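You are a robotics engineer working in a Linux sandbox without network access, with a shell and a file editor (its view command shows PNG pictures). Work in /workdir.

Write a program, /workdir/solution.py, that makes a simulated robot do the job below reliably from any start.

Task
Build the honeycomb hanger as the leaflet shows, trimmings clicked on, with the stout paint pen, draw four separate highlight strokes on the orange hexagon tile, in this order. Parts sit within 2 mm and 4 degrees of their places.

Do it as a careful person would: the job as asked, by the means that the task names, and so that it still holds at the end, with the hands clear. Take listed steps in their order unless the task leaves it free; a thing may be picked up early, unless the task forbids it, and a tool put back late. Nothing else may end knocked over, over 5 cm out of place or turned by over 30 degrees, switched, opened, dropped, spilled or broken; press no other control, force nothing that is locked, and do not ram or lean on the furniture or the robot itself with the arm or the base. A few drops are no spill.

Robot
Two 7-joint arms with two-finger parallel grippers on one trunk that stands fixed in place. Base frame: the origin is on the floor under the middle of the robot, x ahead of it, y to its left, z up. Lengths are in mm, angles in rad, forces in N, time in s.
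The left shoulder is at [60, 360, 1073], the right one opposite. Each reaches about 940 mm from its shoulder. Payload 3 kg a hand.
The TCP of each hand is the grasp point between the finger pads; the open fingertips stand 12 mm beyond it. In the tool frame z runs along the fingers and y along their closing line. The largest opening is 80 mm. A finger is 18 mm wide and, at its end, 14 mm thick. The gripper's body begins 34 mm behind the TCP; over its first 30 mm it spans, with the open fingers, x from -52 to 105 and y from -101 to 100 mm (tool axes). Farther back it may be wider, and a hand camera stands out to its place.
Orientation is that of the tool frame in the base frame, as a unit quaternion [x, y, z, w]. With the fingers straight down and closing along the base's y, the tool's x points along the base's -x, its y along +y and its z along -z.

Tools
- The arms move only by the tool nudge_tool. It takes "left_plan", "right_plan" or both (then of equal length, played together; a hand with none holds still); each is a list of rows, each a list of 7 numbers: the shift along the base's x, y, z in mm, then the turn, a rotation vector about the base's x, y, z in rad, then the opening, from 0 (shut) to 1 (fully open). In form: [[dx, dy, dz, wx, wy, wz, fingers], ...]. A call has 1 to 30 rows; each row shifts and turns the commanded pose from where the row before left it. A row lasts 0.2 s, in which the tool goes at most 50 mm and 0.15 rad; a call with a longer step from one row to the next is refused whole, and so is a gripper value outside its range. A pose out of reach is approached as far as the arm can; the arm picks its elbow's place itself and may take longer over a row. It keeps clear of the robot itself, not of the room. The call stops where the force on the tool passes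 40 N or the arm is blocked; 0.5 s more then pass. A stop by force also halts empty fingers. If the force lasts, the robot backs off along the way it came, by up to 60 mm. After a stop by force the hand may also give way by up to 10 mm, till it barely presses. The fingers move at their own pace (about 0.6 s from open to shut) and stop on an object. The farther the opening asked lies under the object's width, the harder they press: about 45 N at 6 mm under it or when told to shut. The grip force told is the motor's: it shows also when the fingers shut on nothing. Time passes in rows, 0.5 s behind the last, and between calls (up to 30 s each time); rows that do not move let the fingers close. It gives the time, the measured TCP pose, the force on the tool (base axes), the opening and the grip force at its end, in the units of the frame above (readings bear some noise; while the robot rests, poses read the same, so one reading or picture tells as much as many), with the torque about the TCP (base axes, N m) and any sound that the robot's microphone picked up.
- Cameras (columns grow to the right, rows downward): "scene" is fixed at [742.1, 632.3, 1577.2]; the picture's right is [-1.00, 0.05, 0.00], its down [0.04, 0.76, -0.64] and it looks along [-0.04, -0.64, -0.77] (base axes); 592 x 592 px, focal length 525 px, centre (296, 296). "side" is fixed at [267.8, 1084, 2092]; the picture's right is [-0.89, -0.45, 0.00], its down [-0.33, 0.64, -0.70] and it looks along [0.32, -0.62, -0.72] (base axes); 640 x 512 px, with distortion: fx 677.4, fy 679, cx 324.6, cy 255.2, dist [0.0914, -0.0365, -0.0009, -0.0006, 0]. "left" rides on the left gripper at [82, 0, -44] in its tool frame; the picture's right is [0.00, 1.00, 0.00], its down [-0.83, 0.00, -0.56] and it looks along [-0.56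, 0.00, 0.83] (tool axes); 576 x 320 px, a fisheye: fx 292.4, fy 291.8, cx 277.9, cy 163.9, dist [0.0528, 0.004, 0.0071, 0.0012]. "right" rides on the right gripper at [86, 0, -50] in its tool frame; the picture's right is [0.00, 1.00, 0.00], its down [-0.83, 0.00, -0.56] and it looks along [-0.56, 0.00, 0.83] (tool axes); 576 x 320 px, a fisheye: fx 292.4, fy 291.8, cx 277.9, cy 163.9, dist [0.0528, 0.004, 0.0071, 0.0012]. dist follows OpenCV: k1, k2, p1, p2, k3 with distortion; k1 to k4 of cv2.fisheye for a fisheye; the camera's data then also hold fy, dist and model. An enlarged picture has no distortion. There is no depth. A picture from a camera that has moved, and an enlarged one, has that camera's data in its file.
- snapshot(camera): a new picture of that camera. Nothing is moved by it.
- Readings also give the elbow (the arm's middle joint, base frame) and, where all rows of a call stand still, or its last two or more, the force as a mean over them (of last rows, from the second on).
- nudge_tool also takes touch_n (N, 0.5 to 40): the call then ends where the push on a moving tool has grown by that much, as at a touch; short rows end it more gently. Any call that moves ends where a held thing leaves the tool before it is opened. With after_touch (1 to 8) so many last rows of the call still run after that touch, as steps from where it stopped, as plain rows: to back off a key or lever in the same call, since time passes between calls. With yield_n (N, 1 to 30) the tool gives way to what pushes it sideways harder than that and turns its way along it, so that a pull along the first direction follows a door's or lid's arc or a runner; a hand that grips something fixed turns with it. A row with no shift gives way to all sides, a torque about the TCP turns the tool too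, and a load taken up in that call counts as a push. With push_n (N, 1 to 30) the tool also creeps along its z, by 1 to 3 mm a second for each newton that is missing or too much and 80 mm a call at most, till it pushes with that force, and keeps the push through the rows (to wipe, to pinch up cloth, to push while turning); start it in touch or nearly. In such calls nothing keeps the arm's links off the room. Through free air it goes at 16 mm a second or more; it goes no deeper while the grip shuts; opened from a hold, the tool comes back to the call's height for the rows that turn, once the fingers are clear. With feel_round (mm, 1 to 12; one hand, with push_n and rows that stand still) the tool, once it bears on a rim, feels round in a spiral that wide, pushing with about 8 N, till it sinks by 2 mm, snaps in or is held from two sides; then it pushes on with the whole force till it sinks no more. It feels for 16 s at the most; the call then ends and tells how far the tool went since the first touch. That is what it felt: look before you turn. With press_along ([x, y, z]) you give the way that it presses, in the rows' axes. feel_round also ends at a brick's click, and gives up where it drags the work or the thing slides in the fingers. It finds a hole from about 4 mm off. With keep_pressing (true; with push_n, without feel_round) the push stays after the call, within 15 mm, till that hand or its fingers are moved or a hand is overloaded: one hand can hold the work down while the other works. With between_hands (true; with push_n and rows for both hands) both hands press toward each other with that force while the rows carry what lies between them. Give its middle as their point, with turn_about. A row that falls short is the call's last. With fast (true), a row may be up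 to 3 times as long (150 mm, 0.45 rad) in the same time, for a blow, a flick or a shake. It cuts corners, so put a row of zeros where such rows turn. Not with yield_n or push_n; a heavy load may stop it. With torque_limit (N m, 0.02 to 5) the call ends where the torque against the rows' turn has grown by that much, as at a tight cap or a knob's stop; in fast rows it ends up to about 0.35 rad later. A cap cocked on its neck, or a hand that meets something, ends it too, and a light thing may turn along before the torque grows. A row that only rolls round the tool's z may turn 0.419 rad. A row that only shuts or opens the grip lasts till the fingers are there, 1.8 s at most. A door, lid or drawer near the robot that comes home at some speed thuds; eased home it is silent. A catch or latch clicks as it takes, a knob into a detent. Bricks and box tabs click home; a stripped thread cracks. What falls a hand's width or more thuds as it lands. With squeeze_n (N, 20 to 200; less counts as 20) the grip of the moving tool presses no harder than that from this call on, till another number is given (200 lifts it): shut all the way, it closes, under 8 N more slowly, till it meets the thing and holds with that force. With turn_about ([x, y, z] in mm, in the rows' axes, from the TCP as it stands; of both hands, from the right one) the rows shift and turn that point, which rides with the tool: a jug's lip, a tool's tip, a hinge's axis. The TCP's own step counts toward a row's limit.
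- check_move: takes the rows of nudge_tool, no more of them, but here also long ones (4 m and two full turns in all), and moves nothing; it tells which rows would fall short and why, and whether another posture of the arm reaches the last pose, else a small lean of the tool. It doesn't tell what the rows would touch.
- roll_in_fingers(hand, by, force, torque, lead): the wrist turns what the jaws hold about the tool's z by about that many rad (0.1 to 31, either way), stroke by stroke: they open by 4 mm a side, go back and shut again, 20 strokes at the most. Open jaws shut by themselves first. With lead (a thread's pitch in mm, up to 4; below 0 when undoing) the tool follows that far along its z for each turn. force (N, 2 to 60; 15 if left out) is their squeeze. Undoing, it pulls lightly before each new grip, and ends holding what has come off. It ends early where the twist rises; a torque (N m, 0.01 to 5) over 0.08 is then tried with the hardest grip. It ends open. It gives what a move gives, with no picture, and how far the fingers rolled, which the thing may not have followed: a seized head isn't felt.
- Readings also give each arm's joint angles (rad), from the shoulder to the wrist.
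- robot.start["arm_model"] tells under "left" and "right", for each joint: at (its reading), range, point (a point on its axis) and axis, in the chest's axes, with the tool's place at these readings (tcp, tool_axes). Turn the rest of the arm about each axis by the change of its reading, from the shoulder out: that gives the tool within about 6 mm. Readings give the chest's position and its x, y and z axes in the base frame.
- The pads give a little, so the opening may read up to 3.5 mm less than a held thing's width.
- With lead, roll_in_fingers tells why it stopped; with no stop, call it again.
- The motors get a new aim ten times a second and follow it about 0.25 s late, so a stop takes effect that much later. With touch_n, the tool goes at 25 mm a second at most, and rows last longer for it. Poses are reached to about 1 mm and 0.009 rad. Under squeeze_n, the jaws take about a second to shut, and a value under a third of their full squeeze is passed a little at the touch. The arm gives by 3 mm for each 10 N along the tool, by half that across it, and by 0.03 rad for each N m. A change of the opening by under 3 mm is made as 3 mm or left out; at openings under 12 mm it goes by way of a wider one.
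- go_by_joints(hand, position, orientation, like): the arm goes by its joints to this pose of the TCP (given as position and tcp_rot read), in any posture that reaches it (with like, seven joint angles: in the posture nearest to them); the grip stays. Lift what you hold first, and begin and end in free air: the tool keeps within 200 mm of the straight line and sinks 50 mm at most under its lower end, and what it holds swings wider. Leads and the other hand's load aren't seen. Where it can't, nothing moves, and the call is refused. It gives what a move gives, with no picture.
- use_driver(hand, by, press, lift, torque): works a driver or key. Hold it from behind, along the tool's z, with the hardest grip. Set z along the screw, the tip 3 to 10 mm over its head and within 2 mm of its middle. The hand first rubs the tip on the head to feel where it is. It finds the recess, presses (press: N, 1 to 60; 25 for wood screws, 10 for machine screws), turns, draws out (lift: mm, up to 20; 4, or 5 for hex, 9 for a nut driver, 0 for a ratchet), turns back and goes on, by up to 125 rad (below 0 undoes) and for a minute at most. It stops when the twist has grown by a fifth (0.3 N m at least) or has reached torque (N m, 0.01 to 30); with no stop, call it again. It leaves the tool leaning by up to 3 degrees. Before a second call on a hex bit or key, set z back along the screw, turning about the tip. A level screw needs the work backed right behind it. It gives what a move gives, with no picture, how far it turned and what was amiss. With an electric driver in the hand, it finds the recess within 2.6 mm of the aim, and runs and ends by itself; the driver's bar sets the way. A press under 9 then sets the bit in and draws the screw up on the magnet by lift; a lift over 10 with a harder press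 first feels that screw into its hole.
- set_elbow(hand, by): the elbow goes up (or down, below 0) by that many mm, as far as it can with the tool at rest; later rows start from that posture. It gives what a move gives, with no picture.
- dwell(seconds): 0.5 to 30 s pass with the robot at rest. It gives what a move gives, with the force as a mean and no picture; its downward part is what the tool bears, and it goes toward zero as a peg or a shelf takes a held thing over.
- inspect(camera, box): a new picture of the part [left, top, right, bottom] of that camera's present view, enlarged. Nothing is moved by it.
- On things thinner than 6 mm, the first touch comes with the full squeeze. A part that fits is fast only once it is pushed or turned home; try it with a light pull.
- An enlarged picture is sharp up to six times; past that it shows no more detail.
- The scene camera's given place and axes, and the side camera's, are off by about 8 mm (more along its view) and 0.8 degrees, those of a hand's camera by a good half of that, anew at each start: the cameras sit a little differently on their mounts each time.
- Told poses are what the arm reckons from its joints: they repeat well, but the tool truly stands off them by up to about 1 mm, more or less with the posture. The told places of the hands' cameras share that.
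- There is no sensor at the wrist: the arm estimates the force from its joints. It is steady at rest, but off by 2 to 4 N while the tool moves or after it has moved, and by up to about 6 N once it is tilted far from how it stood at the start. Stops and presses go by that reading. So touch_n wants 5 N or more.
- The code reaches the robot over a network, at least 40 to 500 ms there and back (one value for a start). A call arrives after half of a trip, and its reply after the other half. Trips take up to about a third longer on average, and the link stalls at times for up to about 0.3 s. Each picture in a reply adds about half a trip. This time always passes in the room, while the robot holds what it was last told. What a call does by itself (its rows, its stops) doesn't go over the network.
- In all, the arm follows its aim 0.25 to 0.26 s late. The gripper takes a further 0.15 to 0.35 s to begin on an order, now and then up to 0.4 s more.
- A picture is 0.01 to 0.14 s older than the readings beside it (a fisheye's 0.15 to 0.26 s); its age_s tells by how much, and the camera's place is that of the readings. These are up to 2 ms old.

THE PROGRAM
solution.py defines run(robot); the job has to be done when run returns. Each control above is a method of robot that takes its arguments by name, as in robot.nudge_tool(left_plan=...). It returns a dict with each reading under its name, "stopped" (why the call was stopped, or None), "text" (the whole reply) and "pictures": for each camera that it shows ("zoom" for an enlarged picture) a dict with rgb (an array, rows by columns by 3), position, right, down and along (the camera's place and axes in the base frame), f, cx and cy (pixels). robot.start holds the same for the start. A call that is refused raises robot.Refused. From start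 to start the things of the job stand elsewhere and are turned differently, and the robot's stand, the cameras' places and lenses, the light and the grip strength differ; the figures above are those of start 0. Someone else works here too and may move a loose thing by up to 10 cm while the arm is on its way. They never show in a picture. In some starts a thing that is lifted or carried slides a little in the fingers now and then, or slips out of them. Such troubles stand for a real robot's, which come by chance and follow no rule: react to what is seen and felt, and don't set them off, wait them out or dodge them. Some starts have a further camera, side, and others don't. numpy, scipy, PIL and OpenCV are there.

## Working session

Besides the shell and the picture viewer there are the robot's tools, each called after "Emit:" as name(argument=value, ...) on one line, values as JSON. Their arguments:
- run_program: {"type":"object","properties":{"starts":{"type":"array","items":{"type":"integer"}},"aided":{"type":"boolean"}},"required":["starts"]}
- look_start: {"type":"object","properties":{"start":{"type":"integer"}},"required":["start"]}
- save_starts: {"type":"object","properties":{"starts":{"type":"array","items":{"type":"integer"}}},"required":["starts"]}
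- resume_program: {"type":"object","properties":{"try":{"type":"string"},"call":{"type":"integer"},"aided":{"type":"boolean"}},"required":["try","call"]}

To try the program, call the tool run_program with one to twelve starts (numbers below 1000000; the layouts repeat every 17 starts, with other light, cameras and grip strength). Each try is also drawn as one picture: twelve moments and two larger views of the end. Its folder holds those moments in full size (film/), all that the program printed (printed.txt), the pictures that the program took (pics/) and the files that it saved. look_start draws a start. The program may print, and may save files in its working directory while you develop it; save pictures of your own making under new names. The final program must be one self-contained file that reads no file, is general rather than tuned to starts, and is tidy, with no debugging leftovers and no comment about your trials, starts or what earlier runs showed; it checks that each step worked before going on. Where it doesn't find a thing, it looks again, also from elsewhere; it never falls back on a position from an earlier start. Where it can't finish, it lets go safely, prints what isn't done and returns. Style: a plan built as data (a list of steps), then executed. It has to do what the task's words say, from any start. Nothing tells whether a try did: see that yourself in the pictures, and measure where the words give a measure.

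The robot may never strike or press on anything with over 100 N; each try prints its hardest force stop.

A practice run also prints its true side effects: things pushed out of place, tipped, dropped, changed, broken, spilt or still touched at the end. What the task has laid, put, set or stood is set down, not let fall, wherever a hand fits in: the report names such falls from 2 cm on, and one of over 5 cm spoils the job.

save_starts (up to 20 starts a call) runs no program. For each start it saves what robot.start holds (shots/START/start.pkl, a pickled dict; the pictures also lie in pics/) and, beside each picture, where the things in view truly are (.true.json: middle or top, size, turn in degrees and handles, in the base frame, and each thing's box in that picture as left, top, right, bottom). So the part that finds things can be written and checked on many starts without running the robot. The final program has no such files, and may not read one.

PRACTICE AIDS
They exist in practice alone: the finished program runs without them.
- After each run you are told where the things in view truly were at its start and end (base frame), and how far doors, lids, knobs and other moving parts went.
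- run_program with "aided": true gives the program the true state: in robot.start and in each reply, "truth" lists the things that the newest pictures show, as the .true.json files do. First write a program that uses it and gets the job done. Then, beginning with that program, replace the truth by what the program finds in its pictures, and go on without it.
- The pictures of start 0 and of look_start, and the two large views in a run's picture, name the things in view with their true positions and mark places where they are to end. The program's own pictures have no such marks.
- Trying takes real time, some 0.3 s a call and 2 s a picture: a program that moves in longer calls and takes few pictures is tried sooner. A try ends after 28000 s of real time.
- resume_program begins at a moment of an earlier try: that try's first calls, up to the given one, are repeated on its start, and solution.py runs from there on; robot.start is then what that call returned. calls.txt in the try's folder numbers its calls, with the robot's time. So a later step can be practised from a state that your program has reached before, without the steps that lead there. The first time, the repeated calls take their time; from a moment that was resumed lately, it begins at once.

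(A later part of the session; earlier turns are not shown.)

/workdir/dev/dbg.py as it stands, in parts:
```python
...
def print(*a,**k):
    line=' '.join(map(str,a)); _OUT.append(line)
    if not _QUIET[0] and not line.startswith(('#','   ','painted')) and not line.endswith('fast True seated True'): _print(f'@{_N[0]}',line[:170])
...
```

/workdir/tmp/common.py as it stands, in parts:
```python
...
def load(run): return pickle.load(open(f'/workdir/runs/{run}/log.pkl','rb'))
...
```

```bash
cd /workdir && ls runs | tail -20 && ls runs/026_start38 && cat runs/026_start38/printed.txt | tail -20 && tail -20 runs/026_start38/debug.txt | cut -c1-260 && cat tmp/plan1.py tmp/plan2.py tmp/c2.py
```

```text
012_start41
013_start41
014_start42
015_start42
016_start42
017_start42
018_start42
019_start42
020_start42
021_start42
022_start42
023_start42
024_start42
025_start42
026_start34
026_start35
026_start36
026_start37
026_start38
026_start41
calls.txt
debug.txt
film
film.png
log.pkl
pics
printed.txt
solution.py
tape.pkl
@278 put the pen back: the right hand did not get there (stopped in row 11 (right hand): the held thing left the tool; the commanded pose is now the measured one)
@318 put the pen back: not found: pen
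@353 put the pen back: not found: pen
@389 put the pen back: not found: pen
@425 put the pen back: not found: pen
@426 not done: put the pen back; put the pen stand back
#395 t715 park<travel<overlook l 8r  -> [ 450.3  400.1 1050.4] [-0.1  0.2] gap 80.0 0 F [ 1.9 -0.1  0.6]  
#396 t718 travel<overlook<search r 10r  -> [ 619.9 -150.5 1090.6] [ 0.2 -0.1] gap 80.0 0 F [-2.   0.   0.1]  
#398 t721 travel<overlook<search r 10r  -> [ 619.6 -430.1 1090.5] [-0.1 -0.1] gap 80.0 0 F [ 0.5 -1.   0. ]  
#400 t724 park<travel<overlook r 8r  -> [ 449.7 -400.1 1051.2] [-0.1  0.2] gap 80.0 0 F [-0.6  0.6 -1. ]  
#401 t726 travel<overlook<search l 8r  -> [ 560.1  289.7 1091. ] [ 0.1 -0.1] gap 80.0 0 F [0.3 0.6 0.5]  
#403 t730 travel<overlook<search l 10r  -> [ 700.1  420.8 1090.5] [-49.8  -0.2] gap 80.0 0 F [-0.9 -0.6  0.9]  
#405 t734 travel<overlook<search l 16r  -> [ 699.5   58.9 1091.5] [40.   0.2] gap 80.0 0 F [ 0.4  0.  -0.5]  
#407 t737 travel<overlook<search l 8r  -> [ 720.   260.4 1090.3] [-0.1 -0. ] gap 80.0 0 F [ 0.  -1.3 -0.1]  
#409 t741 travel<overlook<search l 12r  -> [ 640.1   60.6 1090.9] [-59.9   0.1] gap 80.0 0 F [0.7 0.3 0.3]  
#411 t746 travel<overlook<search l 18r  -> [ 640.8  399.3 1091.3] [49.9  0. ] gap 80.0 0 F [ 0.1 -1.5  0. ]  
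#413 t749 park<travel<overlook l 10r  -> [ 449.3  400.5 1050.5] [ 0.  -0.1] gap 80.0 0 F [ 0.9 -0.4  0.3]  
#414 t751 travel<overlook<search r 8r  -> [ 559.8 -289.8 1091.8] [-0.1  0.1] gap 80.0 0 F [-1.6  0.1 -1. ]  
#416 t755 travel<overlook<search r 10r  -> [ 699.2 -420.4 1090.4] [50.1  0.2] gap 80.0 0 F [-0.7 -0.5 -0.3]  
#418 t759 travel<overlook<search r 16r  -> [ 700.7  -60.  1090.7] [-40.   -0.3] gap 80.0 0 F [ 0.8  1.4 -0.6]  
#420 t762 travel<overlook<search r 8r  -> [ 720.6 -260.6 1090.9] [0.2 0. ] gap 80.0 0 F [-0.5 -1.2 -0.6]  
#422 t766 travel<overlook<search r 12r  -> [ 639.6  -59.  1090.7] [59.9 -0. ] gap 80.0 0 F [-1.6 -0.4 -0.9]  
#424 t771 travel<overlook<search r 18r  -> [ 639.  -400.8 1090.8] [-50.1   0.2] gap 80.0 0 F [-2.2  1.5 -0.6]  
put the pen back: not found: pen
#426 t774 park<withdraw<attempt r 10r  -> [ 450.2 -399.  1050.2] [ 0.  -0.2] gap 80.0 0 F [-1.   0.2 -1.7]  
not done: put the pen back; put the pen stand back
from common import *
import time
class R: pass
def hands():
    r=R(); r.start=pickle.load(open('/workdir/shots/0/start.pkl','rb')); return [Hand(r,s) for s in('left','right')]
def bench_for(s):
    f=f'/workdir/tmp/bench{s%17}.pkl'; b=Bench(740)
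    if os.path.exists(f): b.outline,b.sides,b.leaflet=pickle.load(open(f,'rb'))
    else:
        b.lay_out([Chart(mkview(e),740) for e in load(SURV[s%17][1])]); pickle.dump((b.outline,b.sides,b.leaflet),open(f,'wb'))
    for k,T in truth(s).items(): b.at[k]=T
    return b
def show(m,b):
    A=b.at[m.name]; return '%s[%s h%d t%d%s lift%d] (%d,%d)->(%d,%d) turn %d'%(m.name,m.hold.hand.side[0],wrap(m.hold.stance[3])/DEG,m.hold.grip.tilt/DEG,' ROUGH'*m.hold.grip.rough,m.lift,*A[:2,3],*m.goal[:2,3],wrap(yaw_of(m.goal)-yaw_of(A))/DEG)
def simulate(b,H,say=print):
    P=Planner(H,b); n=0
    for _ in range(8):
        m=P.frame_move()
        if m is None: break
        say('   ',show(m,b)); b.put(m.name,m.goal); n+=1
        if m.name=='frame': break
    for k in ('orange','white','teal','bead','sunflower','bee','bow'):
        for _ in range(6):
            pair=P.mounting(k)
            if pair: break
            m=P.way_for(k)
            if m is None: raise Trouble('stuck at '+k)
            say('   ',show(m,b)); b.put(m.name,m.goal); n+=1
        else: raise Trouble('loop at '+k)
        a,c=pair; load_=(k,inv(tool_pose(a.stance))@b.at[k]); lift=42
        b.forget(k); rt=P.route(a.hand,a.stance,raised(c.stance,lift-SEATS[k][2,3]),a.stance[2]+np.array(LIFTS),a.grip.width,load_)
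        if rt[0][2]>a.stance[2]+50: say('      carry',k,'high',int(rt[0][2]-a.stance[2]))
        b.put(k,b.seat(k)); b.mounted=b.mounted|{k}
    assert P.drawing()
    return n
if __name__=='__main__':
    H=hands()
    for s in range(17):
        b=bench_for(s); t=time.time()
        near=-b.outline[np.argmin(b.outline[:,0])][2]*-1
        print(s,'near %d'%near,'sides',np.round(b.sides),'leaflet',b.leaflet[0][:2,3].round(),round(yaw_of(b.leaflet[0])/DEG),round(b.leaflet[1]))
        try: simulate(b,H)
        except Trouble as e: print('   FAIL',e)
        print('    %.1fs'%(time.time()-t))
from plan1 import *
H=hands()
for s in map(int,sys.argv[1:]):
    b=bench_for(s); t=time.time(); print(s)
    try: simulate(b,H); d=Planner(H,b).drawing(); print('    pen',d[0].hand.side,round(d[0].grip.tilt/DEG),round(d[0].hand.strain(d[0].stance),2),round(d[0].hand.strain(d[1].stance),2))
    except Trouble as e:
        print('   FAIL',e)
        k=str(e).split()[-1]
        if k in KINDS:
            for h in Planner(H,b).handles(k)[:8]: print('     ',h.hand.side,int(h.cost),round(h.hand.strain(h.stance),3),np.round(h.stance[3:]/DEG),h.grip.width,h.blockers)
    print('    %.1fs'%(time.time()-t))
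import pickle,sys,cv2,numpy as np,glob,os
src=''.join(open(f).read() for f in sorted(glob.glob('/workdir/dev/p[0-9]*_*.py')))
exec(compile(src,'src','exec'),globals())
np.set_printoptions(precision=2,suppress=True,linewidth=160)
_c={}
def runlog(run):
    if run not in _c:
        _c.clear(); d=glob.glob('/workdir/runs/'+run+'*')[0]; _c[run]=(pickle.load(open(d+'/log.pkl','rb')),pickle.load(open(d+'/tape.pkl','rb')))
    return _c[run]
def view_at(run,call):
    L,T=runlog(run); e=[e for e in L if e['call']==call][0]; p=dict(T[call][2]['pictures']['zoom']); p['rgb']=cv2.imdecode(p['rgb'],1)
    return View(p,e['tool'],e['camera'],[(finger_shape(e['gap']),e['tool'])]),e
def overlay(v,items,size=576):
    im=np.ascontiguousarray(v.rgb[...,::-1]).copy()
    for sh,T in items:
        for p in v.edges(sh,T)[0]: cv2.circle(im,tuple(np.round(p*16).astype(int)),12,(0,255,0),-1,cv2.LINE_AA,4)
    return cv2.resize(im,(int(im.shape[1]*size/im.shape[0]),size),interpolation=cv2.INTER_AREA)
def save(ims,cols=4):
    h=max(i.shape[0] for i in ims); w=max(i.shape[1] for i in ims); ims=[cv2.copyMakeBorder(i,0,h-i.shape[0],0,w-i.shape[1],0) for i in ims]
    cols=min(cols,len(ims)); ims+=[ims[0]*0]*(-len(ims)%cols)
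    cv2.imwrite('/workdir/tmp/a.png',np.vstack([np.hstack(ims[k:k+cols]) for k in range(0,len(ims),cols)]))
```

```bash
cd /workdir && sed -n 1,140p runs/026_start41/debug.txt | cut -c1-230
```

```text
#1 t2 park<withdraw<attempt l 7r  -> [ 449.1  400.4 1049.9] [-0.1  0.1] gap 79.9 0 F [ 1.4 -0.8 -0.5]  
#2 t4 park<withdraw<attempt r 6r  -> [ 450.2 -399.7 1049.4] [-0.2  0.1] gap 79.9 0 F [0.3 0.  0.3]  
#3 t7 travel<overlook<survey l 9r  -> [ 619.   150.9 1089.9] [-0.1  0. ] gap 79.9 0 F [ 0.3 -2.   1.1]  
#6 L2 sight<pick_out<survey l frame q0.97 n740 [840.9  12.2 739.7] yaw105.7 lean0.3 d6.8 err(fwd,left,up) [-2.65 -0.15 -0.3 ] -0.3 0.7s
#7 L3 sight<pick_out<survey l orange q0.91 n351 [676.3 356.3 740.3] yaw9.5 lean0.2 d6.9 err(fwd,left,up) [-1.7  -0.72  0.27] 0.5 0.6s
#8 L4 sight<pick_out<survey l white q0.98 n351 [588.4 173.4 740.6] yaw-35.3 lean0.2 d3.0 err(fwd,left,up) [-1.58 -0.6   0.64] -0.3 0.2s
#9 L5 sight<pick_out<survey l bead q0.95 n270 [626.6  70.9 740.1] yaw0.0 lean0.1 d2.0 err(fwd,left,up) [-1.45 -0.05  0.12] 0.0 0.1s
#10 L6 sight<pick_out<survey l sunflower q0.95 n260 [594.9 -50.5 739. ] yaw18.7 lean0.5 d3.2 err(fwd,left,up) [-1.14 -0.5  -0.98] -0.3 0.1s
#11 L7 sight<pick_out<survey l bee q0.93 n343 [709.8 221.7 740.2] yaw-131.4 lean0.3 d2.7 err(fwd,left,up) [-2.17 -0.33  0.18] -0.4 0.4s
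#12 t18 travel<overlook<survey l 8r  -> [ 620.1  430.3 1089.9] [-0.1  0. ] gap 79.9 0 F [-0.4 -0.7  0. ]  
#14 t23 park<travel<overlook l 6r  -> [ 450.2  400.  1049.6] [0.3 0.1] gap 79.9 0 F [ 1.6 -1.3  1.3]  
#15 t25 travel<overlook<survey r 9r  -> [ 619.7 -150.1 1090.2] [-0.2  0. ] gap 79.9 0 F [-1.1  0.  -0.6]  
#18 L11 sight<pick_out<survey r teal q0.99 n351 [ 710.7 -186.6  738.6] yaw0.4 lean0.3 d4.0 err(fwd,left,up) [ 0.74 -0.62 -1.41] -0.6 0.2s
#19 L12 sight<pick_out<survey r bow q0.85 n499 [ 670.7 -278.6  739.3] yaw114.6 lean0.5 d4.2 err(fwd,left,up) [ 0.3  -0.62 -0.65] -0.4 0.5s
#20 L13 sight<pick_out<survey r stand q0.88 n303 [ 831.7 -305.1  739.6] yaw23.8 lean0.3 d10.7 err(fwd,left,up) [ 0.66 -0.1  -0.37] -0.2 0.3s
#21 L14 sight<pick_out<survey r pen q0.95 n270 [ 831.  -305.1  748.8] yaw23.8 lean0.3 d0.7 err(fwd,left,up) [-0.99 -1.1  -0.15] 0.0 0.1s
#22 t32 travel<overlook<survey r 8r  -> [ 619.5 -430.5 1089.5] [0.1 0.1] gap 79.9 0 F [-1.7  0.1  0.1]  
#24 t36 park<travel<take r 8r  -> [ 450.4 -399.8 1049.3] [0.1 0.1] gap 79.9 0 F [0.5 1.  0.1]  
#25 t40 travel<take<shift l 18r  -> [794.4  59.5 827.2] [-73.9  20.2] gap 21.4 0 F [-0.6 -0.7  1.2]  
#26 L16 sight<take<shift l frame q0.96 n698 [842.7  12.2 740. ] yaw105.8 lean0.2 d1.9 err(fwd,left,up) [-0.08 -0.83  0.  ] -0.2 0.2s
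#27 t42 take<shift<bring_frame l 1r  -> [795.6  60.2 792.4] [-74.5  19.8] gap 21.4 0 F [-1.  -1.4  0.7]  
#28 t44 take<shift<bring_frame l 9r {'touch_n': 10} -> [795.6  60.1 762.6] [-74.5  19.8] gap 21.4 0 F [-0.4 -0.9  1. ]  
#29 L17 sight<take<shift l frame q0.82 n430 [842.3  11.9 740.2] yaw105.6 lean0.1 d0.5 err(fwd,left,up) [ 0.1  -1.31  0.18] -0.4 0.2s
#30 t47 grip<take<shift l 5r  -> [795.6  60.2 762.5] [-74.5  19.8] gap 7.1 37 F [-0.4 -0.8  1.2]  
#31 t50 shift<bring_frame<attempt l 11r  -> [662.3  88.2 762.8] [-74.4  19.7] gap 7.1 37 F [-0.6 -1.4  1.1]  
#32 t51 shift<bring_frame<attempt l 2r  -> [662.4  88.  762.3] [-74.5  19.7] gap 7.1 38 F [-0.5 -1.5  0.8]  
#33 t52 grip<let_go<shift l 5r  -> [662.4  88.  762.3] [-74.5  19.7] gap 21.4 0 F [-0.6 -1.5  0.8]  
#34 t54 let_go<shift<bring_frame l 6r  -> [662.9  88.6 827.9] [-74.3  19.6] gap 21.4 0 F [-1.5 -1.3  0.4]  
#35 L18 sight<shift<bring_frame l frame q0.96 n698 [709.5  40.  740. ] yaw105.7 lean0.1 d0.4 err(fwd,left,up) [ 0.06 -1.14  0.05] -0.3 0.3s
#36 t56 travel<take<fetch l 3r  -> [663.   88.5 914.8] [-74.4  19.5] gap 21.4 0 F [-0.2 -2.5  0.2]  
#37 t59 travel<take<fetch l 12r  -> [676.8 356.4 824.3] [-50.6   0. ] gap 68.0 0 F [-1.1 -0.7  0.1]  
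#38 L19 sight<take<fetch l orange q0.99 n351 [677.7 356.6 740. ] yaw9.4 lean0.3 d1.4 err(fwd,left,up) [ 0.1  -0.5   0.03] 0.4 0.2s
#39 t61 take<fetch<mount l 1r  -> [677.2 356.1 789. ] [-50.6   0. ] gap 68.0 0 F [ 0.1 -1.2 -0.4]  
#40 t63 take<fetch<mount l 9r {'touch_n': 10} -> [677.3 356.4 759.3] [-50.6   0. ] gap 68.0 0 F [ 1.2 -1.6  1.2]  
#41 L20 sight<take<fetch l orange q0.95 n351 [677.7 356.4 740.1] yaw9.3 lean0.2 d0.2 err(fwd,left,up) [ 0.27 -0.58  0.08] 0.3 0.2s
#42 t66 grip<take<fetch l 5r  -> [677.3 356.5 759.3] [-50.6   0. ] gap 54.4 38 F [ 1.3 -1.5  1.2]  
#43 L21 measure_load<take_up<fetch l orange q0.87 n271 [677.3 356.4 740.1] yaw9.4 lean0.3 d0.4 err(fwd,left,up) [ 0.05 -0.9   0.15] 0.4 0.1s
#44 t72 carry<mount<attempt l 25r  -> [740.9  47.9 796.7] [45.4  0.2] gap 54.4 37 F [ 1.6 -0.6  0. ]  
#45 L22 measure_load<line_up<thread l orange q0.96 n272 [741.1  48.1 777.5] yaw105.6 lean0.2 d0.2 err(fwd,left,up) [-0.55 -0.69  0.49] 0.6 0.1s
#46 L23 sight<sight_frame<line_up l frame q0.95 n391 [709.3  39.  740.3] yaw105.7 lean0.2 d1.0 err(fwd,left,up) [-1.8  -0.04  0.31] -0.3 0.1s
#47 t74 approach<_approach<thread l 3r  -> [742.1  48.1 793.9] [45.8  0.2] gap 54.4 38 F [-0.2 -0.5  0.6]  
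#48 t75 approach<_approach<thread l 3r  -> [741.8  47.3 791.1] [45.8  0.5] gap 54.4 37 F [ 0.2 -0.6  0.8]  
#49 t77 approach<_approach<thread l 4r  -> [742.1  48.5 787.7] [45.3  0.5] gap 54.4 38 F [ 0.2 -1.5  0.7]  
   approach miss [ 0.25  0.62 -0.31] [-0.21  0.16] held [-0.25  0.07 19.21]
#50 t82 lower<thread<mount l 26r {'touch_n': 8} -> [742.6  48.2 767.8] [45.3  0.7] gap 54.4 37 F [ 0.7 -1.5  0.3] TOUCH 
#51 t84 thread<mount<attempt l 7r  -> [742.4  48.4 797. ] [45.3  0.2] gap 54.4 37 F [-0.6 -0.5 -1.7]  
#52 L24 measure_load<line_up<thread l orange q0.93 n273 [742.5  48.7 777.8] yaw105.5 lean0.2 d0.0 err(fwd,left,up) [-0.53  0.13  0.81] 0.5 0.1s
#53 L25 sight<sight_frame<line_up l frame q0.95 n410 [709.7  39.1 740.3] yaw105.6 lean0.3 d0.4 err(fwd,left,up) [-1.46 -0.29  0.3 ] -0.4 0.1s
#54 t86 approach<_approach<thread l 3r  -> [742.4  48.1 794.3] [45.3  0.2] gap 54.4 38 F [-1.  -0.9 -0.8]  
#55 t87 approach<_approach<thread l 4r  -> [741.9  47.3 790.5] [45.3  0.5] gap 54.4 37 F [-0.8  0.2  0.5]  
#56 t89 approach<_approach<thread l 3r  -> [742.3  48.3 788.3] [45.8  0.2] gap 54.4 38 F [-0.4 -0.5  0.2]  
   approach miss [-0.    0.36  0.31] [ 0.4  -0.01] held [-0.25  0.07 19.2 ]
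#57 t94 lower<thread<mount l 27r {'touch_n': 8} -> [742.9  47.8 765.4] [45.3 -0.1] gap 54.4 38 F [0.4 0.1 1.2] TOUCH 
#58 t96 grip<let_go<mount l 5r  -> [742.9  47.7 765.4] [45.3 -0.1] gap 68.3 0 F [0.4 0.  1.2]  
#59 t98 let_go<mount<attempt l 6r  -> [742.8  48.  830.3] [45.3 -0.1] gap 68.3 0 F [ 0.7 -1.1  1.4]  
#60 L26 sight<sight_frame<seated l frame q0.96 n359 [710.1  38.9 740.2] yaw105.4 lean0.3 d0.4 err(fwd,left,up) [-1.23 -0.39  0.21] 0.4 0.1s
#61 L27 seated<mount<attempt l orange q0.99 n283 [743.   47.6 746.3] yaw105.3 lean0.6 d0.4 err(fwd,left,up) [-0.3  -0.29  0.29] 0.3 0.1s
orange fast True seated True
#62 t100 travel<take<fetch l 3r  -> [742.3  48.1 914.8] [45.3 -0.1] gap 68.3 0 F [ 0.6 -0.5  0.7]  
#63 t106 travel<take<fetch l 24r  -> [588.7 174.5 825.4] [-94.9   0.1] gap 68.3 0 F [-0.5 -1.5  1.3]  
#64 L28 sight<take<fetch l white q0.99 n351 [590.  173.5 740.1] yaw-35.4 lean0.2 d1.6 err(fwd,left,up) [ 0.47 -0.    0.09] -0.4 0.1s
#65 t107 take<fetch<mount l 1r  -> [589.6 173.3 789.1] [-95.5   0.2] gap 68.3 0 F [-0.7 -1.1 -0.8]  
#66 t110 take<fetch<mount l 9r {'touch_n': 10} -> [590.3 172.8 759.5] [-95.5   0.1] gap 68.3 0 F [ 0.1 -1.3  1.5]  
#67 L29 sight<take<fetch l white q0.97 n351 [590.1 173.  740. ] yaw-35.3 lean0.3 d0.6 err(fwd,left,up) [1.02 0.22 0.02] -0.3 0.2s
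#68 t112 grip<take<fetch l 5r  -> [589.2 173.  759.3] [-95.5   0.1] gap 54.4 38 F [ 1.4 -1.8  0.6]  
#69 L30 measure_load<take_up<fetch l white q0.95 n271 [589.2 173.  739.9] yaw-35.5 lean0.4 d0.9 err(fwd,left,up) [ 1.1  -0.7  -0.05] -0.5 0.1s
#70 t116 carry<mount<attempt l 13r  -> [694.1  95.5 796. ] [-74.9   0.1] gap 54.4 38 F [-0.6 -1.5  1.1]  
#71 L31 measure_load<line_up<thread l white q0.99 n271 [694.   95.7 776.8] yaw-14.8 lean0.4 d0.3 err(fwd,left,up) [ 1.23 -0.38 -0.16] 0.2 0.1s
#72 L32 sight<sight_frame<line_up l frame q0.97 n259 [710.1  39.6 739.6] yaw105.5 lean0.3 d1.0 err(fwd,left,up) [ 0.23 -0.63 -0.42] 0.5 0.1s
#73 t118 approach<_approach<thread l 3r  -> [695.3  96.4 793.1] [-74.3   0.5] gap 54.4 38 F [-0.3 -1.4  1.1]  
#74 t119 approach<_approach<thread l 3r  -> [694.2  96.5 791.1] [-74.8   0.3] gap 54.4 37 F [-0.1 -1.7  0. ]  
#75 t120 approach<_approach<thread l 4r  -> [694.3  96.7 786.4] [-74.8   0.5] gap 54.4 37 F [ 0.3 -0.9  0.1]  
   approach miss [-0.18  0.44 -0.84] [-0.18  0.12] held [ 0.27 -0.06 19.16]
#76 t126 lower<thread<mount l 26r {'touch_n': 8} -> [694.4  95.8 765.1] [-74.3   0.1] gap 54.4 38 F [ 0.2 -2.1 -0.4] TOUCH 
#77 t128 grip<let_go<mount l 5r  -> [694.4  95.7 765.1] [-74.3   0.1] gap 68.3 0 F [ 0.3 -2.1 -0.6]  
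#78 t130 let_go<mount<attempt l 6r  -> [694.6  96.  830. ] [-74.3   0.3] gap 68.3 0 F [ 0.4 -1.4  0. ]  
#79 L33 sight<sight_frame<seated l frame q0.90 n392 [710.3  39.9 739.8] yaw105.6 lean0.4 d0.4 err(fwd,left,up) [ 0.01 -0.34 -0.25] 0.6 0.1s
#80 L34 seated<mount<attempt l white q1.00 n283 [694.2  97.  746.4] yaw105.8 lean0.5 d0.8 err(fwd,left,up) [-0.25 -0.76  0.39] -0.2 0.2s
white fast True seated True
#81 t134 park<travel<take l 16r  -> [ 449.6  399.1 1049.8] [-0.1  0.3] gap 68.3 0 F [ 0.  -1.8  0. ]  
#82 t138 travel<take<fetch r 14r  -> [ 711.2 -186.8  822.6] [60.7  0.1] gap 68.0 0 F [0.6 0.2 1.2]  
#83 L35 sight<take<fetch r teal q0.99 n351 [ 710.4 -186.8  739.4] yaw0.6 lean0.1 d0.9 err(fwd,left,up) [-0.55 -0.74 -0.62] -0.4 0.2s
#84 t140 take<fetch<mount r 1r  -> [ 710.9 -187.1  789. ] [60.7 -0.2] gap 68.0 0 F [ 0.7  0.2 -0.4]  
#85 t142 take<fetch<mount r 9r {'touch_n': 10} -> [ 710.5 -186.7  758.6] [60.7 -0.2] gap 68.0 0 F [ 0.8 -0.6  2.1]  
#86 L36 sight<take<fetch r teal q0.94 n351 [ 710.3 -187.   739.6] yaw0.6 lean0.3 d0.3 err(fwd,left,up) [-0.76 -0.73 -0.41] -0.4 0.1s
#87 t144 grip<take<fetch r 5r  -> [ 710.7 -186.7  758.9] [60.7  0. ] gap 54.4 37 F [ 0.8 -0.7  1.7]  
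#88 L37 measure_load<take_up<fetch r teal q0.93 n274 [ 710.5 -187.1  739.7] yaw0.8 lean0.2 d0.3 err(fwd,left,up) [-0.66 -0.98 -0.34] -0.2 0.1s
#89 t148 carry<mount<attempt r 15r  -> [726.  -16.2 796. ] [45.5  0. ] gap 54.1 36 F [-0.7  1.5  1.2]  
#90 L38 measure_load<line_up<thread r teal q0.41 n279 [724.9 -18.5 775.4] yaw-14.6 lean2.1 d2.5 err(fwd,left,up) [-1.84 -1.67  4.43] -0.6 0.1s
#90 L38 measure_load<line_up<thread r teal q0.97 n272 [726.2 -16.3 771.2] yaw-14.4 lean0.5 d5.6 err(fwd,left,up) [ 0.6  -1.1   0.22] -0.4 0.4s
#91 L39 sight<sight_frame<line_up r frame q0.97 n229 [711.3  38.5 739.9] yaw105.3 lean0.2 d1.7 err(fwd,left,up) [-0.56 -1.54 -0.09] 0.3 0.1s
#92 t151 approach<_approach<thread r 3r  -> [726.9 -18.8 798.9] [45.   0.1] gap 54.1 36 F [-1.1  2.2 -0.2]  
#93 t152 approach<_approach<thread r 3r  -> [726.8 -18.8 796.2] [45.6  0.1] gap 54.1 36 F [-0.1  2.2  1. ]  
#94 t154 approach<_approach<thread r 4r  -> [726.8 -17.5 792.9] [45.2  0. ] gap 54.1 37 F [-1.   0.7  0.7]  
   approach miss [-0.05  0.83 -0.28] [-0.13 -0.08] held [-0.02 -0.02 24.78]
#95 t159 lower<thread<mount r 26r {'touch_n': 8} -> [727.4 -17.9 770.3] [45.5  0.1] gap 54.1 36 F [-0.7  0.4  1.4] TOUCH 
#96 t162 grip<let_go<mount r 5r  -> [727.4 -17.9 770.3] [45.5  0.1] gap 68.3 0 F [-1.1  0.1  1.2]  
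#97 t163 let_go<mount<attempt r 6r  -> [726.7 -18.  835.3] [45.5  0.1] gap 68.3 0 F [-1.   0.3 -0.1]  
#98 L40 sight<sight_frame<seated r frame q0.94 n302 [710.7  38.4 739.8] yaw105.4 lean0.2 d0.7 err(fwd,left,up) [-1.11 -1.2  -0.18] 0.4 0.1s
#99 L41 seated<mount<attempt r teal q1.00 n276 [726.7 -18.7 746.1] yaw105.6 lean0.3 d0.5 err(fwd,left,up) [-1.4  -0.97  0.12] -0.4 0.1s
teal fast True seated True
#100 t168 park<travel<take r 17r  -> [ 449.1 -400.  1049.3] [-0.2 -0.1] gap 68.3 0 F [ 0.9  1.2 -0.4]  
#101 t172 travel<take<fetch l 14r  -> [626.7  70.7 819.8] [-60.2   0.2] gap 28.6 0 F [ 0.7 -1.1 -0.8]  
#102 L42 sight<take<fetch l bead q0.96 n270 [627.7  71.5 740.6] yaw0.0 lean0.2 d1.3 err(fwd,left,up) [-0.6  -0.03  0.58] 0.0 0.1s
#103 t173 take<fetch<mount l 1r  -> [627.7  70.8 786. ] [-60.2   0.1] gap 28.6 0 F [-0.1 -1.2  1.8]  
#104 t176 take<fetch<mount l 9r {'touch_n': 10} -> [627.7  71.3 754.5] [-60.3  -0.1] gap 28.6 0 F [-0.1 -1.1  1.5]  
#105 L43 sight<take<fetch l bead q1.00 n249 [627.7  71.  740.7] yaw0.0 lean0.2 d0.5 err(fwd,left,up) [-0.19 -0.28  0.67] 0.0 0.1s
#106 t178 grip<take<fetch l 5r  -> [627.7  71.4 754.5] [-60.3  -0.1] gap 13.6 38 F [-0.1 -1.1  1.5]  
#107 L44 measure_load<take_up<fetch l bead q0.98 n133 [627.6  71.5 740.8] yaw0.0 lean0.5 d0.5 err(fwd,left,up) [-0.6  -0.08  0.77] 0.0 0.1s
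#108 t181 carry<mount<attempt l 11r  -> [722.2  41.4 790.5] [-54.6  -0.2] gap 13.6 37 F [-0.3 -1.5  0.1]  
#109 L45 measure_load<line_up<thread l bead q0.99 n133 [722.3  41.1 776.6] yaw5.6 lean0.4 d0.4 err(fwd,left,up) [-0.53 -0.51  0.57] 0.0 0.1s
#110 L46 sight<sight_frame<line_up l frame q0.90 n329 [710.2  39.8 740.2] yaw105.4 lean0.1 d1.6 err(fwd,left,up) [-0.11 -0.5   0.17] 0.4 0.1s
#111 t183 approach<_approach<thread l 3r  -> [721.3  43.2 789.1] [-54.6   0.2] gap 13.6 38 F [-0.9 -1.2  0.2]  
#112 t185 approach<_approach<thread l 4r  -> [721.6  43.4 785. ] [-54.5   0.5] gap 13.6 38 F [ 0.1 -1.9 -0.2]  
#113 t186 approach<_approach<thread l 3r  -> [721.8  43.3 782.8] [-54.6   0.5] gap 13.6 38 F [-0.1 -1.1  0.8]  
   approach miss [ 0.24 -0.01  0.2 ] [0.   0.22] held [-0.29 -0.04 13.93]
#114 t189 lower<thread<mount l 15r {'touch_n': 8} -> [722.1  43.2 775.6] [-54.6   0.2] gap 13.6 38 F [ 1.1 -0.7  1.4] TOUCH 
#115 t192 lower<mount<attempt l 26r {'touch_n': 15} -> [722.5  42.8 775.7] [-54.6   0.2] gap 13.6 38 F [ 1.5 -1.   1.7] TOUCH 
#116 t194 grip<let_go<mount l 5r  -> [721.9  43.  775. ] [-54.6   0.2] gap 27.5 0 F [ 1.1 -0.6  0.8]  
#117 t196 let_go<mount<attempt l 6r  -> [721.9  43.4 840.2] [-54.5   0.2] gap 27.5 0 F [-0.4 -2.9  1.3]  
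#118 L47 sight<sight_frame<mount l frame q0.92 n307 [711.   39.7 740.3] yaw105.5 lean0.3 d0.9 err(fwd,left,up) [-0.14 -0.65  0.29] 0.5 0.1s
#119 t198 press_home<mount<attempt l 2r  -> [722.4  42.3 806.3] [-54.6  -0. ] gap 0.0 29 F [ 1.9 -1.8 -1.1]  
#120 t199 press_home<mount<attempt l 4r  -> [722.5  43.3 791.2] [-54.6   0.1] gap 0.0 29 F [ 1.1 -1.2 -0.9]  
#121 t205 lower<press_home<mount l 30r {'touch_n': 32} -> [723.9  42.9 786.6] [-54.6   0.4] gap 0.0 29 F [ 0.7 -1.6  1.8] TOUCH heard: snap
#122 t207 press_home<mount<attempt l 4r  -> [721.6  43.5 805.1] [-54.6   0.1] gap 0.0 29 F [ 1.4 -0.5  0.6]  
#123 t208 press_home<mount<attempt l 3r  -> [721.3  43.7 850.2] [-54.5  -0.2] gap 40.1 0 F [-0.2 -1.1  0. ]  
#124 L48 sight<sight_frame<seated l frame q0.92 n308 [711.6  39.6 740.1] yaw105.5 lean0.3 d0.7 err(fwd,left,up) [-1.04 -0.48  0.11] 0.5 0.1s
#125 L49 seated<mount<attempt l bead q0.94 n270 [722.7  42.8 760.7] yaw105.5 lean0.3 d0.8 err(fwd,left,up) [-0.82  0.25  0.7 ] 0.0 0.1s
bead fast True seated True
#126 t210 travel<take<fetch l 2r  -> [721.5  43.1 914.9] [-54.6  -0. ] gap 40.1 0 F [ 0.  -1.5 -0.2]  
#127 t213 travel<take<fetch l 10r  -> [594.3 -50.8 821.7] [-89.   -0.2] gap 27.9 0 F [ 0.5 -0.3 -0.3]  
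#128 L50 sight<take<fetch l sunflower q0.98 n258 [596.  -49.9 739.7] yaw18.8 lean0.4 d1.5 err(fwd,left,up) [-0.14 -0.04 -0.25] -0.2 0.1s
#129 t214 take<fetch<mount l 1r  -> [596.4 -50.2 786.1] [-89.4  -0. ] gap 27.9 0 F [-0.2 -1.2  0.3]  
#130 t217 take<fetch<mount l 9r {'touch_n': 10} -> [596.4 -49.9 755.3] [-89.4  -0. ] gap 27.9 0 F [ 0.7 -1.8  1.6]  
#131 L51 sight<take<fetch l sunflower q0.98 n167 [596.  -50.  739.6] yaw18.9 lean0.2 d0.2 err(fwd,left,up) [ 0.02  0.02 -0.38] -0.1 0.1s
#132 t219 grip<take<fetch l 5r  -> [596.4 -49.9 755.4] [-89.4  -0. ] gap 13.9 37 F [ 0.7 -1.8  1.6]  
#133 L52 measure_load<take_up<fetch l sunflower q0.98 n86 [596.4 -50.3 739.8] yaw18.9 lean1.3 d0.5 err(fwd,left,up) [ 0.33 -0.61 -0.18] -0.1 0.1s
#134 t224 carry<mount<attempt l 17r  -> [696.3  96.2 792.4] [-74.7   0.2] gap 13.9 37 F [ 0.5 -2.3  0.9]  
#135 L53 measure_load<line_up<thread l sunflower q0.98 n84 [696.2  95.9 776.8] yaw32.3 lean0.8 d0.3 err(fwd,left,up) [ 0.13  0.22 -0.16] -0.7 0.1s
#136 L54 sight<sight_frame<line_up l frame q0.94 n255 [711.7  39.1 739.8] yaw105.3 lean0.1 d0.5 err(fwd,left,up) [-0.34 -0.86 -0.17] 0.3 0.1s
```

```bash
cd /workdir && for r in runs/026_*; do echo $r; grep -h "measure_load" $r/debug.txt | awk '{for(i=1;i<=NF;i++) if($i ~ /^d[0-9]/){d=substr($i,2)+0; if(d>1.6) print}}' | cut -c1-170; grep -h "seated<" $r/debug.txt | grep -v " frame " | sed 's/.*attempt//' | cut -c1-140; done; sed -n 58,70p runs/026_start36/debug.txt | cut -c1-200; python3 -c "
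import pickle
s=pickle.load(open('shots/0/start.pkl','rb')); print(s['arm_model']['left'])"
```

```text
runs/026_start34
#228 L79 measure_load<line_up<thread r bow q0.88 n325 [715.6 -46.1 778.2] yaw-125.8 lean1.2 d2.9 err(fwd,left,up) [-0.67  0.53  1.22] 0.2 0.1s
 l orange q0.99 n281 [652.9   2.1 746.5] yaw-125.6 lean0.3 d0.5 err(fwd,left,up) [-1.45 -0.6   0.53] -0.6 0.1s
 l white q1.00 n283 [646.1 -65.6 747. ] yaw-125.6 lean0.3 d1.2 err(fwd,left,up) [-0.77 -0.62  0.97] 0.4 0.1s
 r teal q1.00 n283 [714.8  28.5 746.5] yaw-125.9 lean0.2 d0.7 err(fwd,left,up) [-0.56 -0.16  0.52] 0.1 0.1s
 l bead q0.96 n270 [670.6 -11.4 761.1] yaw-125.6 lean0.1 d0.9 err(fwd,left,up) [-0.75 -0.09  1.06] 0.0 0.1s
 r sunflower q0.98 n260 [646.  -67.2 760.1] yaw-125.2 lean0.3 d0.4 err(fwd,left,up) [-0.2  -0.07  0.1 ] -0.2 0.1s
 l bee q0.98 n332 [717.1  28.8 762.1] yaw-123.5 lean0.8 d2.2 err(fwd,left,up) [-2.12 -0.19  2.14] 0.5 0.1s
 r bow q0.93 n509 [718.9 -45.1 760. ] yaw-126.4 lean0.3 d0.6 err(fwd,left,up) [ 0.12 -0.46 -0.04] -0.4 0.2s
runs/026_start35
#197 L72 measure_load<line_up<thread r bow q0.88 n322 [723.6   3.5 779. ] yaw-80.7 lean0.1 d1.7 err(fwd,left,up) [-0.54  0.06  1.01] -0.7 0.1s
 l orange q0.99 n281 [645.5  -5.6 746.2] yaw-81.4 lean0.2 d0.3 err(fwd,left,up) [-0.63  0.15  0.22] 0.6 0.2s
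 l white q1.00 n279 [687.4 -57.9 745.9] yaw-81.4 lean0.3 d0.8 err(fwd,left,up) [-1.05  0.55 -0.07] 0.6 0.1s
 r teal q1.00 n281 [670.5  57.  746.9] yaw-82.2 lean0.2 d0.4 err(fwd,left,up) [-0.41  0.28  0.88] -0.2 0.2s
 l bead q0.97 n270 [667.5  -2.8 760.8] yaw-81.4 lean0.1 d1.0 err(fwd,left,up) [-1.33  0.09  0.78] 0.0 0.1s
 r sunflower q0.98 n259 [688.2 -59.9 760.9] yaw-81.9 lean0.3 d0.1 err(fwd,left,up) [-0.77 -0.08  0.86] -0.9 0.1s
 l bee q0.98 n329 [670.8  56.8 761.6] yaw-81.1 lean0.3 d1.4 err(fwd,left,up) [-0.81 -0.07  1.58] -0.1 0.1s
 r bow q0.93 n509 [726.5   6.3 760.4] yaw-81.3 lean0.5 d0.8 err(fwd,left,up) [0.44 0.03 0.41] -0.3 0.2s
runs/026_start36
 l orange q0.98 n280 [674.9  63.6 746.1] yaw-97.3 lean0.1 d0.7 err(fwd,left,up) [-0.64 -0.98  0.05] -0.3 0.1s
runs/026_start37
 l orange q1.00 n278 [691.2 -76.4 746.2] yaw-95.8 lean0.3 d0.2 err(fwd,left,up) [-0.2   0.56  0.16] 0.2 0.2s
 r white q1.00 n279 [ 719.5 -140.6  746.4] yaw-96.2 lean0.1 d0.3 err(fwd,left,up) [0.36 0.51 0.45] -0.2 0.2s
 r teal q0.96 n281 [733.  -22.8 746.2] yaw-96.3 lean1.2 d0.6 err(fwd,left,up) [ 0.2  -0.03  0.22] 0.7 0.1s
 r bead q0.96 n270 [714.3 -80.5 760.9] yaw-96.4 lean0.3 d0.5 err(fwd,left,up) [ 0.37 -0.44  0.92] 0.0 0.1s
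 r sunflower q0.97 n260 [ 719.6 -140.   760. ] yaw-96.5 lean0.2 d0.5 err(fwd,left,up) [-0.16  0.41  0.02] -0.5 0.1s
 l bee q0.98 n333 [733.6 -22.9 761.5] yaw-96.1 lean0.6 d1.8 err(fwd,left,up) [-2.08 -0.64  1.5 ] -0.1 0.2s
 r bow q0.95 n499 [771.2 -87.3 759.8] yaw-95.8 lean0.2 d1.5 err(fwd,left,up) [ 0.86  0.5  -0.17] 0.2 0.2s
runs/026_start38
#57 L25 measure_load<line_up<thread l orange q0.68 n274 [643.3  28.2 775.5] yaw-14.3 lean0.9 d2.5 err(fwd,left,up) [-0.43 -0.62  1.47] -0.3 0.1s
#57 L25 measure_load<line_up<thread l orange q0.93 n271 [643.9  26.8 774.5] yaw-14.2 lean0.6 d3.2 err(fwd,left,up) [ 1.16 -0.47  0.54] -0.2 0.4s
#76 L32 measure_load<line_up<thread l white q0.34 n278 [705.9  46.2 776.8] yaw46.3 lean2.2 d1.9 err(fwd,left,up) [-2.05 -0.31  4.78] 0.3 0.1s
#76 L32 measure_load<line_up<thread l white q0.92 n270 [708.8  45.3 771.7] yaw45.9 lean0.2 d5.8 err(fwd,left,up) [ 0.96 -0.44 -0.32] -0.1 0.4s
 l orange q0.90 n278 [642.4  27.3 746.7] yaw-14.2 lean1.6 d0.7 err(fwd,left,up) [ 0.56 -0.77  0.68] -0.2 0.1s
 l white q1.00 n282 [707.5  46.6 746.8] yaw-14.3 lean0.3 d0.8 err(fwd,left,up) [-0.43 -0.5   0.8 ] -0.3 0.2s
 r teal q1.00 n282 [593.7  75.6 746.6] yaw-14.1 lean0.8 d0.9 err(fwd,left,up) [0.64 0.14 0.57] -0.1 0.1s
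 l bead q0.97 n270 [648.   48.4 761.2] yaw-14.1 lean0.0 d0.9 err(fwd,left,up) [-0.29 -0.51  1.24] 0.0 0.1s
 r sunflower q0.99 n264 [707.7  46.4 759.6] yaw-13.8 lean0.2 d0.7 err(fwd,left,up) [ 0.33  0.37 -0.38] 0.2 0.1s
 l bee q0.98 n330 [594.3  74.4 761.8] yaw-14.2 lean0.4 d1.8 err(fwd,left,up) [-0.79  0.17  1.81] -0.2 0.2s
 l bow q0.91 n510 [662.8 102.9 759.5] yaw-13.3 lean0.2 d0.4 err(fwd,left,up) [ 0.25 -0.46 -0.45] -0.3 0.2s
runs/026_start41
#90 L38 measure_load<line_up<thread r teal q0.41 n279 [724.9 -18.5 775.4] yaw-14.6 lean2.1 d2.5 err(fwd,left,up) [-1.84 -1.67  4.43] -0.6 0.1s
#90 L38 measure_load<line_up<thread r teal q0.97 n272 [726.2 -16.3 771.2] yaw-14.4 lean0.5 d5.6 err(fwd,left,up) [ 0.6  -1.1   0.22] -0.4 0.4s
#187 L69 measure_load<line_up<thread r bow q0.75 n327 [673.5  20.7 779.2] yaw106.2 lean1.5 d4.7 err(fwd,left,up) [-5.64 -1.24  2.23] 0.2 0.1s
#187 L69 measure_load<line_up<thread r bow q0.84 n325 [673.5  21.3 778.6] yaw106.3 lean3.2 d3.9 err(fwd,left,up) [-5.05 -1.42  1.61] 0.3 0.3s
 l orange q0.99 n283 [743.   47.6 746.3] yaw105.3 lean0.6 d0.4 err(fwd,left,up) [-0.3  -0.29  0.29] 0.3 0.1s
 l white q1.00 n283 [694.2  97.  746.4] yaw105.8 lean0.5 d0.8 err(fwd,left,up) [-0.25 -0.76  0.39] -0.2 0.2s
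 r teal q1.00 n276 [726.7 -18.7 746.1] yaw105.6 lean0.3 d0.5 err(fwd,left,up) [-1.4  -0.97  0.12] -0.4 0.1s
 l bead q0.94 n270 [722.7  42.8 760.7] yaw105.5 lean0.3 d0.8 err(fwd,left,up) [-0.82  0.25  0.7 ] 0.0 0.1s
 l sunflower q0.97 n260 [697.2  96.1 760. ] yaw108.4 lean0.6 d0.3 err(fwd,left,up) [-0.34 -0.71  0.04] 0.4 0.1s
 l bee q0.96 n341 [730.  -19.2 761.4] yaw105.0 lean0.8 d1.4 err(fwd,left,up) [-1.01 -0.75  1.41] -0.0 0.2s
 r bow q0.93 n507 [673.8  24.9 759.5] yaw106.4 lean0.3 d0.6 err(fwd,left,up) [-1.13 -0.71 -0.53] 0.4 0.2s
#62 t99 carry<mount<attempt l 15r  -> [667.9  62.  800.9] [-42.3   0.3] gap 44.5 0 F [-0.5  0.1 -0.5] the held thing left the tool; the commanded pose is now the  
lay the white tile into the frame: the left hand did not get there (stopped in row 10 (left hand): the held thing left the tool; the commanded pose is now the measured one)
#63 t102 carry<set_down<clear_hands l 11r  -> [599.8 146.3 774.8] [-49.7   0. ] gap 0.0 26 F [ 0.  -1.   1.1]  
#64 t105 lower<set_down<clear_hands l 12r {'touch_n': 8} -> [600.4 145.6 751.9] [-49.7   0.1] gap 0.0 26 F [-1.3 -1.1  4. ]  
lay the white tile into the frame: the white tile slipped out of the fingers
#65 t108 clear_hands<attempt<run l 11r  -> [599.8 147.  914. ] [-49.7   0.1] gap 0.0 26 F [-1.  -0.6  0.3]  
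#66 t111 travel<overlook<search l 10r  -> [ 619.8  150.4 1089.1] [0.1 0.1] gap 80.1 0 F [-0.3 -0.9 -1.1]  
#68 L30 sight<pick_out<search l white q0.47 n296 [638.   94.2 741.2] yaw-3.7 lean1.2 d2.7 err(fwd,left,up) [1.03 0.15 1.17] 2.3 0.3s
#69 t115 travel<overlook<search l 10r  -> [ 620.   429.5 1089.8] [-0.  0.] gap 80.1 0 F [ 0.6 -0.4  0.7]  
#71 t118 park<travel<overlook l 8r  -> [ 450.1  400.2 1049.7] [-0.  0.] gap 80.1 0 F [-0.3  0.   0.2]  
#72 t121 travel<overlook<search r 10r  -> [ 619.6 -149.8 1089. ] [-0.2  0.2] gap 79.8 0 F [ 0.2  2.4 -0.6]  
#74 L33 sight<pick_out<search r white q0.33 n263 [649.2 100.  739.7] yaw13.2 lean0.5 d10.0 err(fwd,left,up) [12.14  6.03 -0.32] 19.2 0.3s
#75 t126 travel<overlook<search r 10r  -> [ 620.5 -430.  1089.7] [0.2 0.2] gap 79.8 0 F [-0.5  1.5  0.3]  
{'at': [0.1583, -0.01972, 0.09739, 2.21936, 0.00192, 0.94161, 0.2536], 'range': [[-2.86234, 2.86234], [-1.72788, 1.72788], [-2.86234, 2.86234], [0.10472, 3.03687], [-2.86234, 2.86234], [-0.57596, 3.12414], [-3.64774, 2.07694]], 'point': [[60.0, 360.0, 0.0], [60.0, 360.0, 0.0], [53.9, 361.0, 315.9], [133.7, 340.1, 317.6], [481.1, 249.6, 158.3], [481.1, 249.6, 158.3], [566.3, 227.5, 51.3]], 'axis': [[0.0, 0.0, -1.0], [0.1576, 0.9875, 0.0], [0.0194, -0.0031, -0.9998], [0.2529, 0.9675, 0.0019], [-0.7826, 0.2034, 0.5884], [0.2519, 0.9678, 0.0004], [-0.0001, -0.0004, 1.0]], 'slides': [False, False, False, False, False, False, False], 'tcp': [566.3, 227.5, -48.7], 'tool_axes': [[-1.0, 0.0011, -0.0001], [0.0011, 1.0, 0.0004], [0.0001, 0.0004, -1.0]]}
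```

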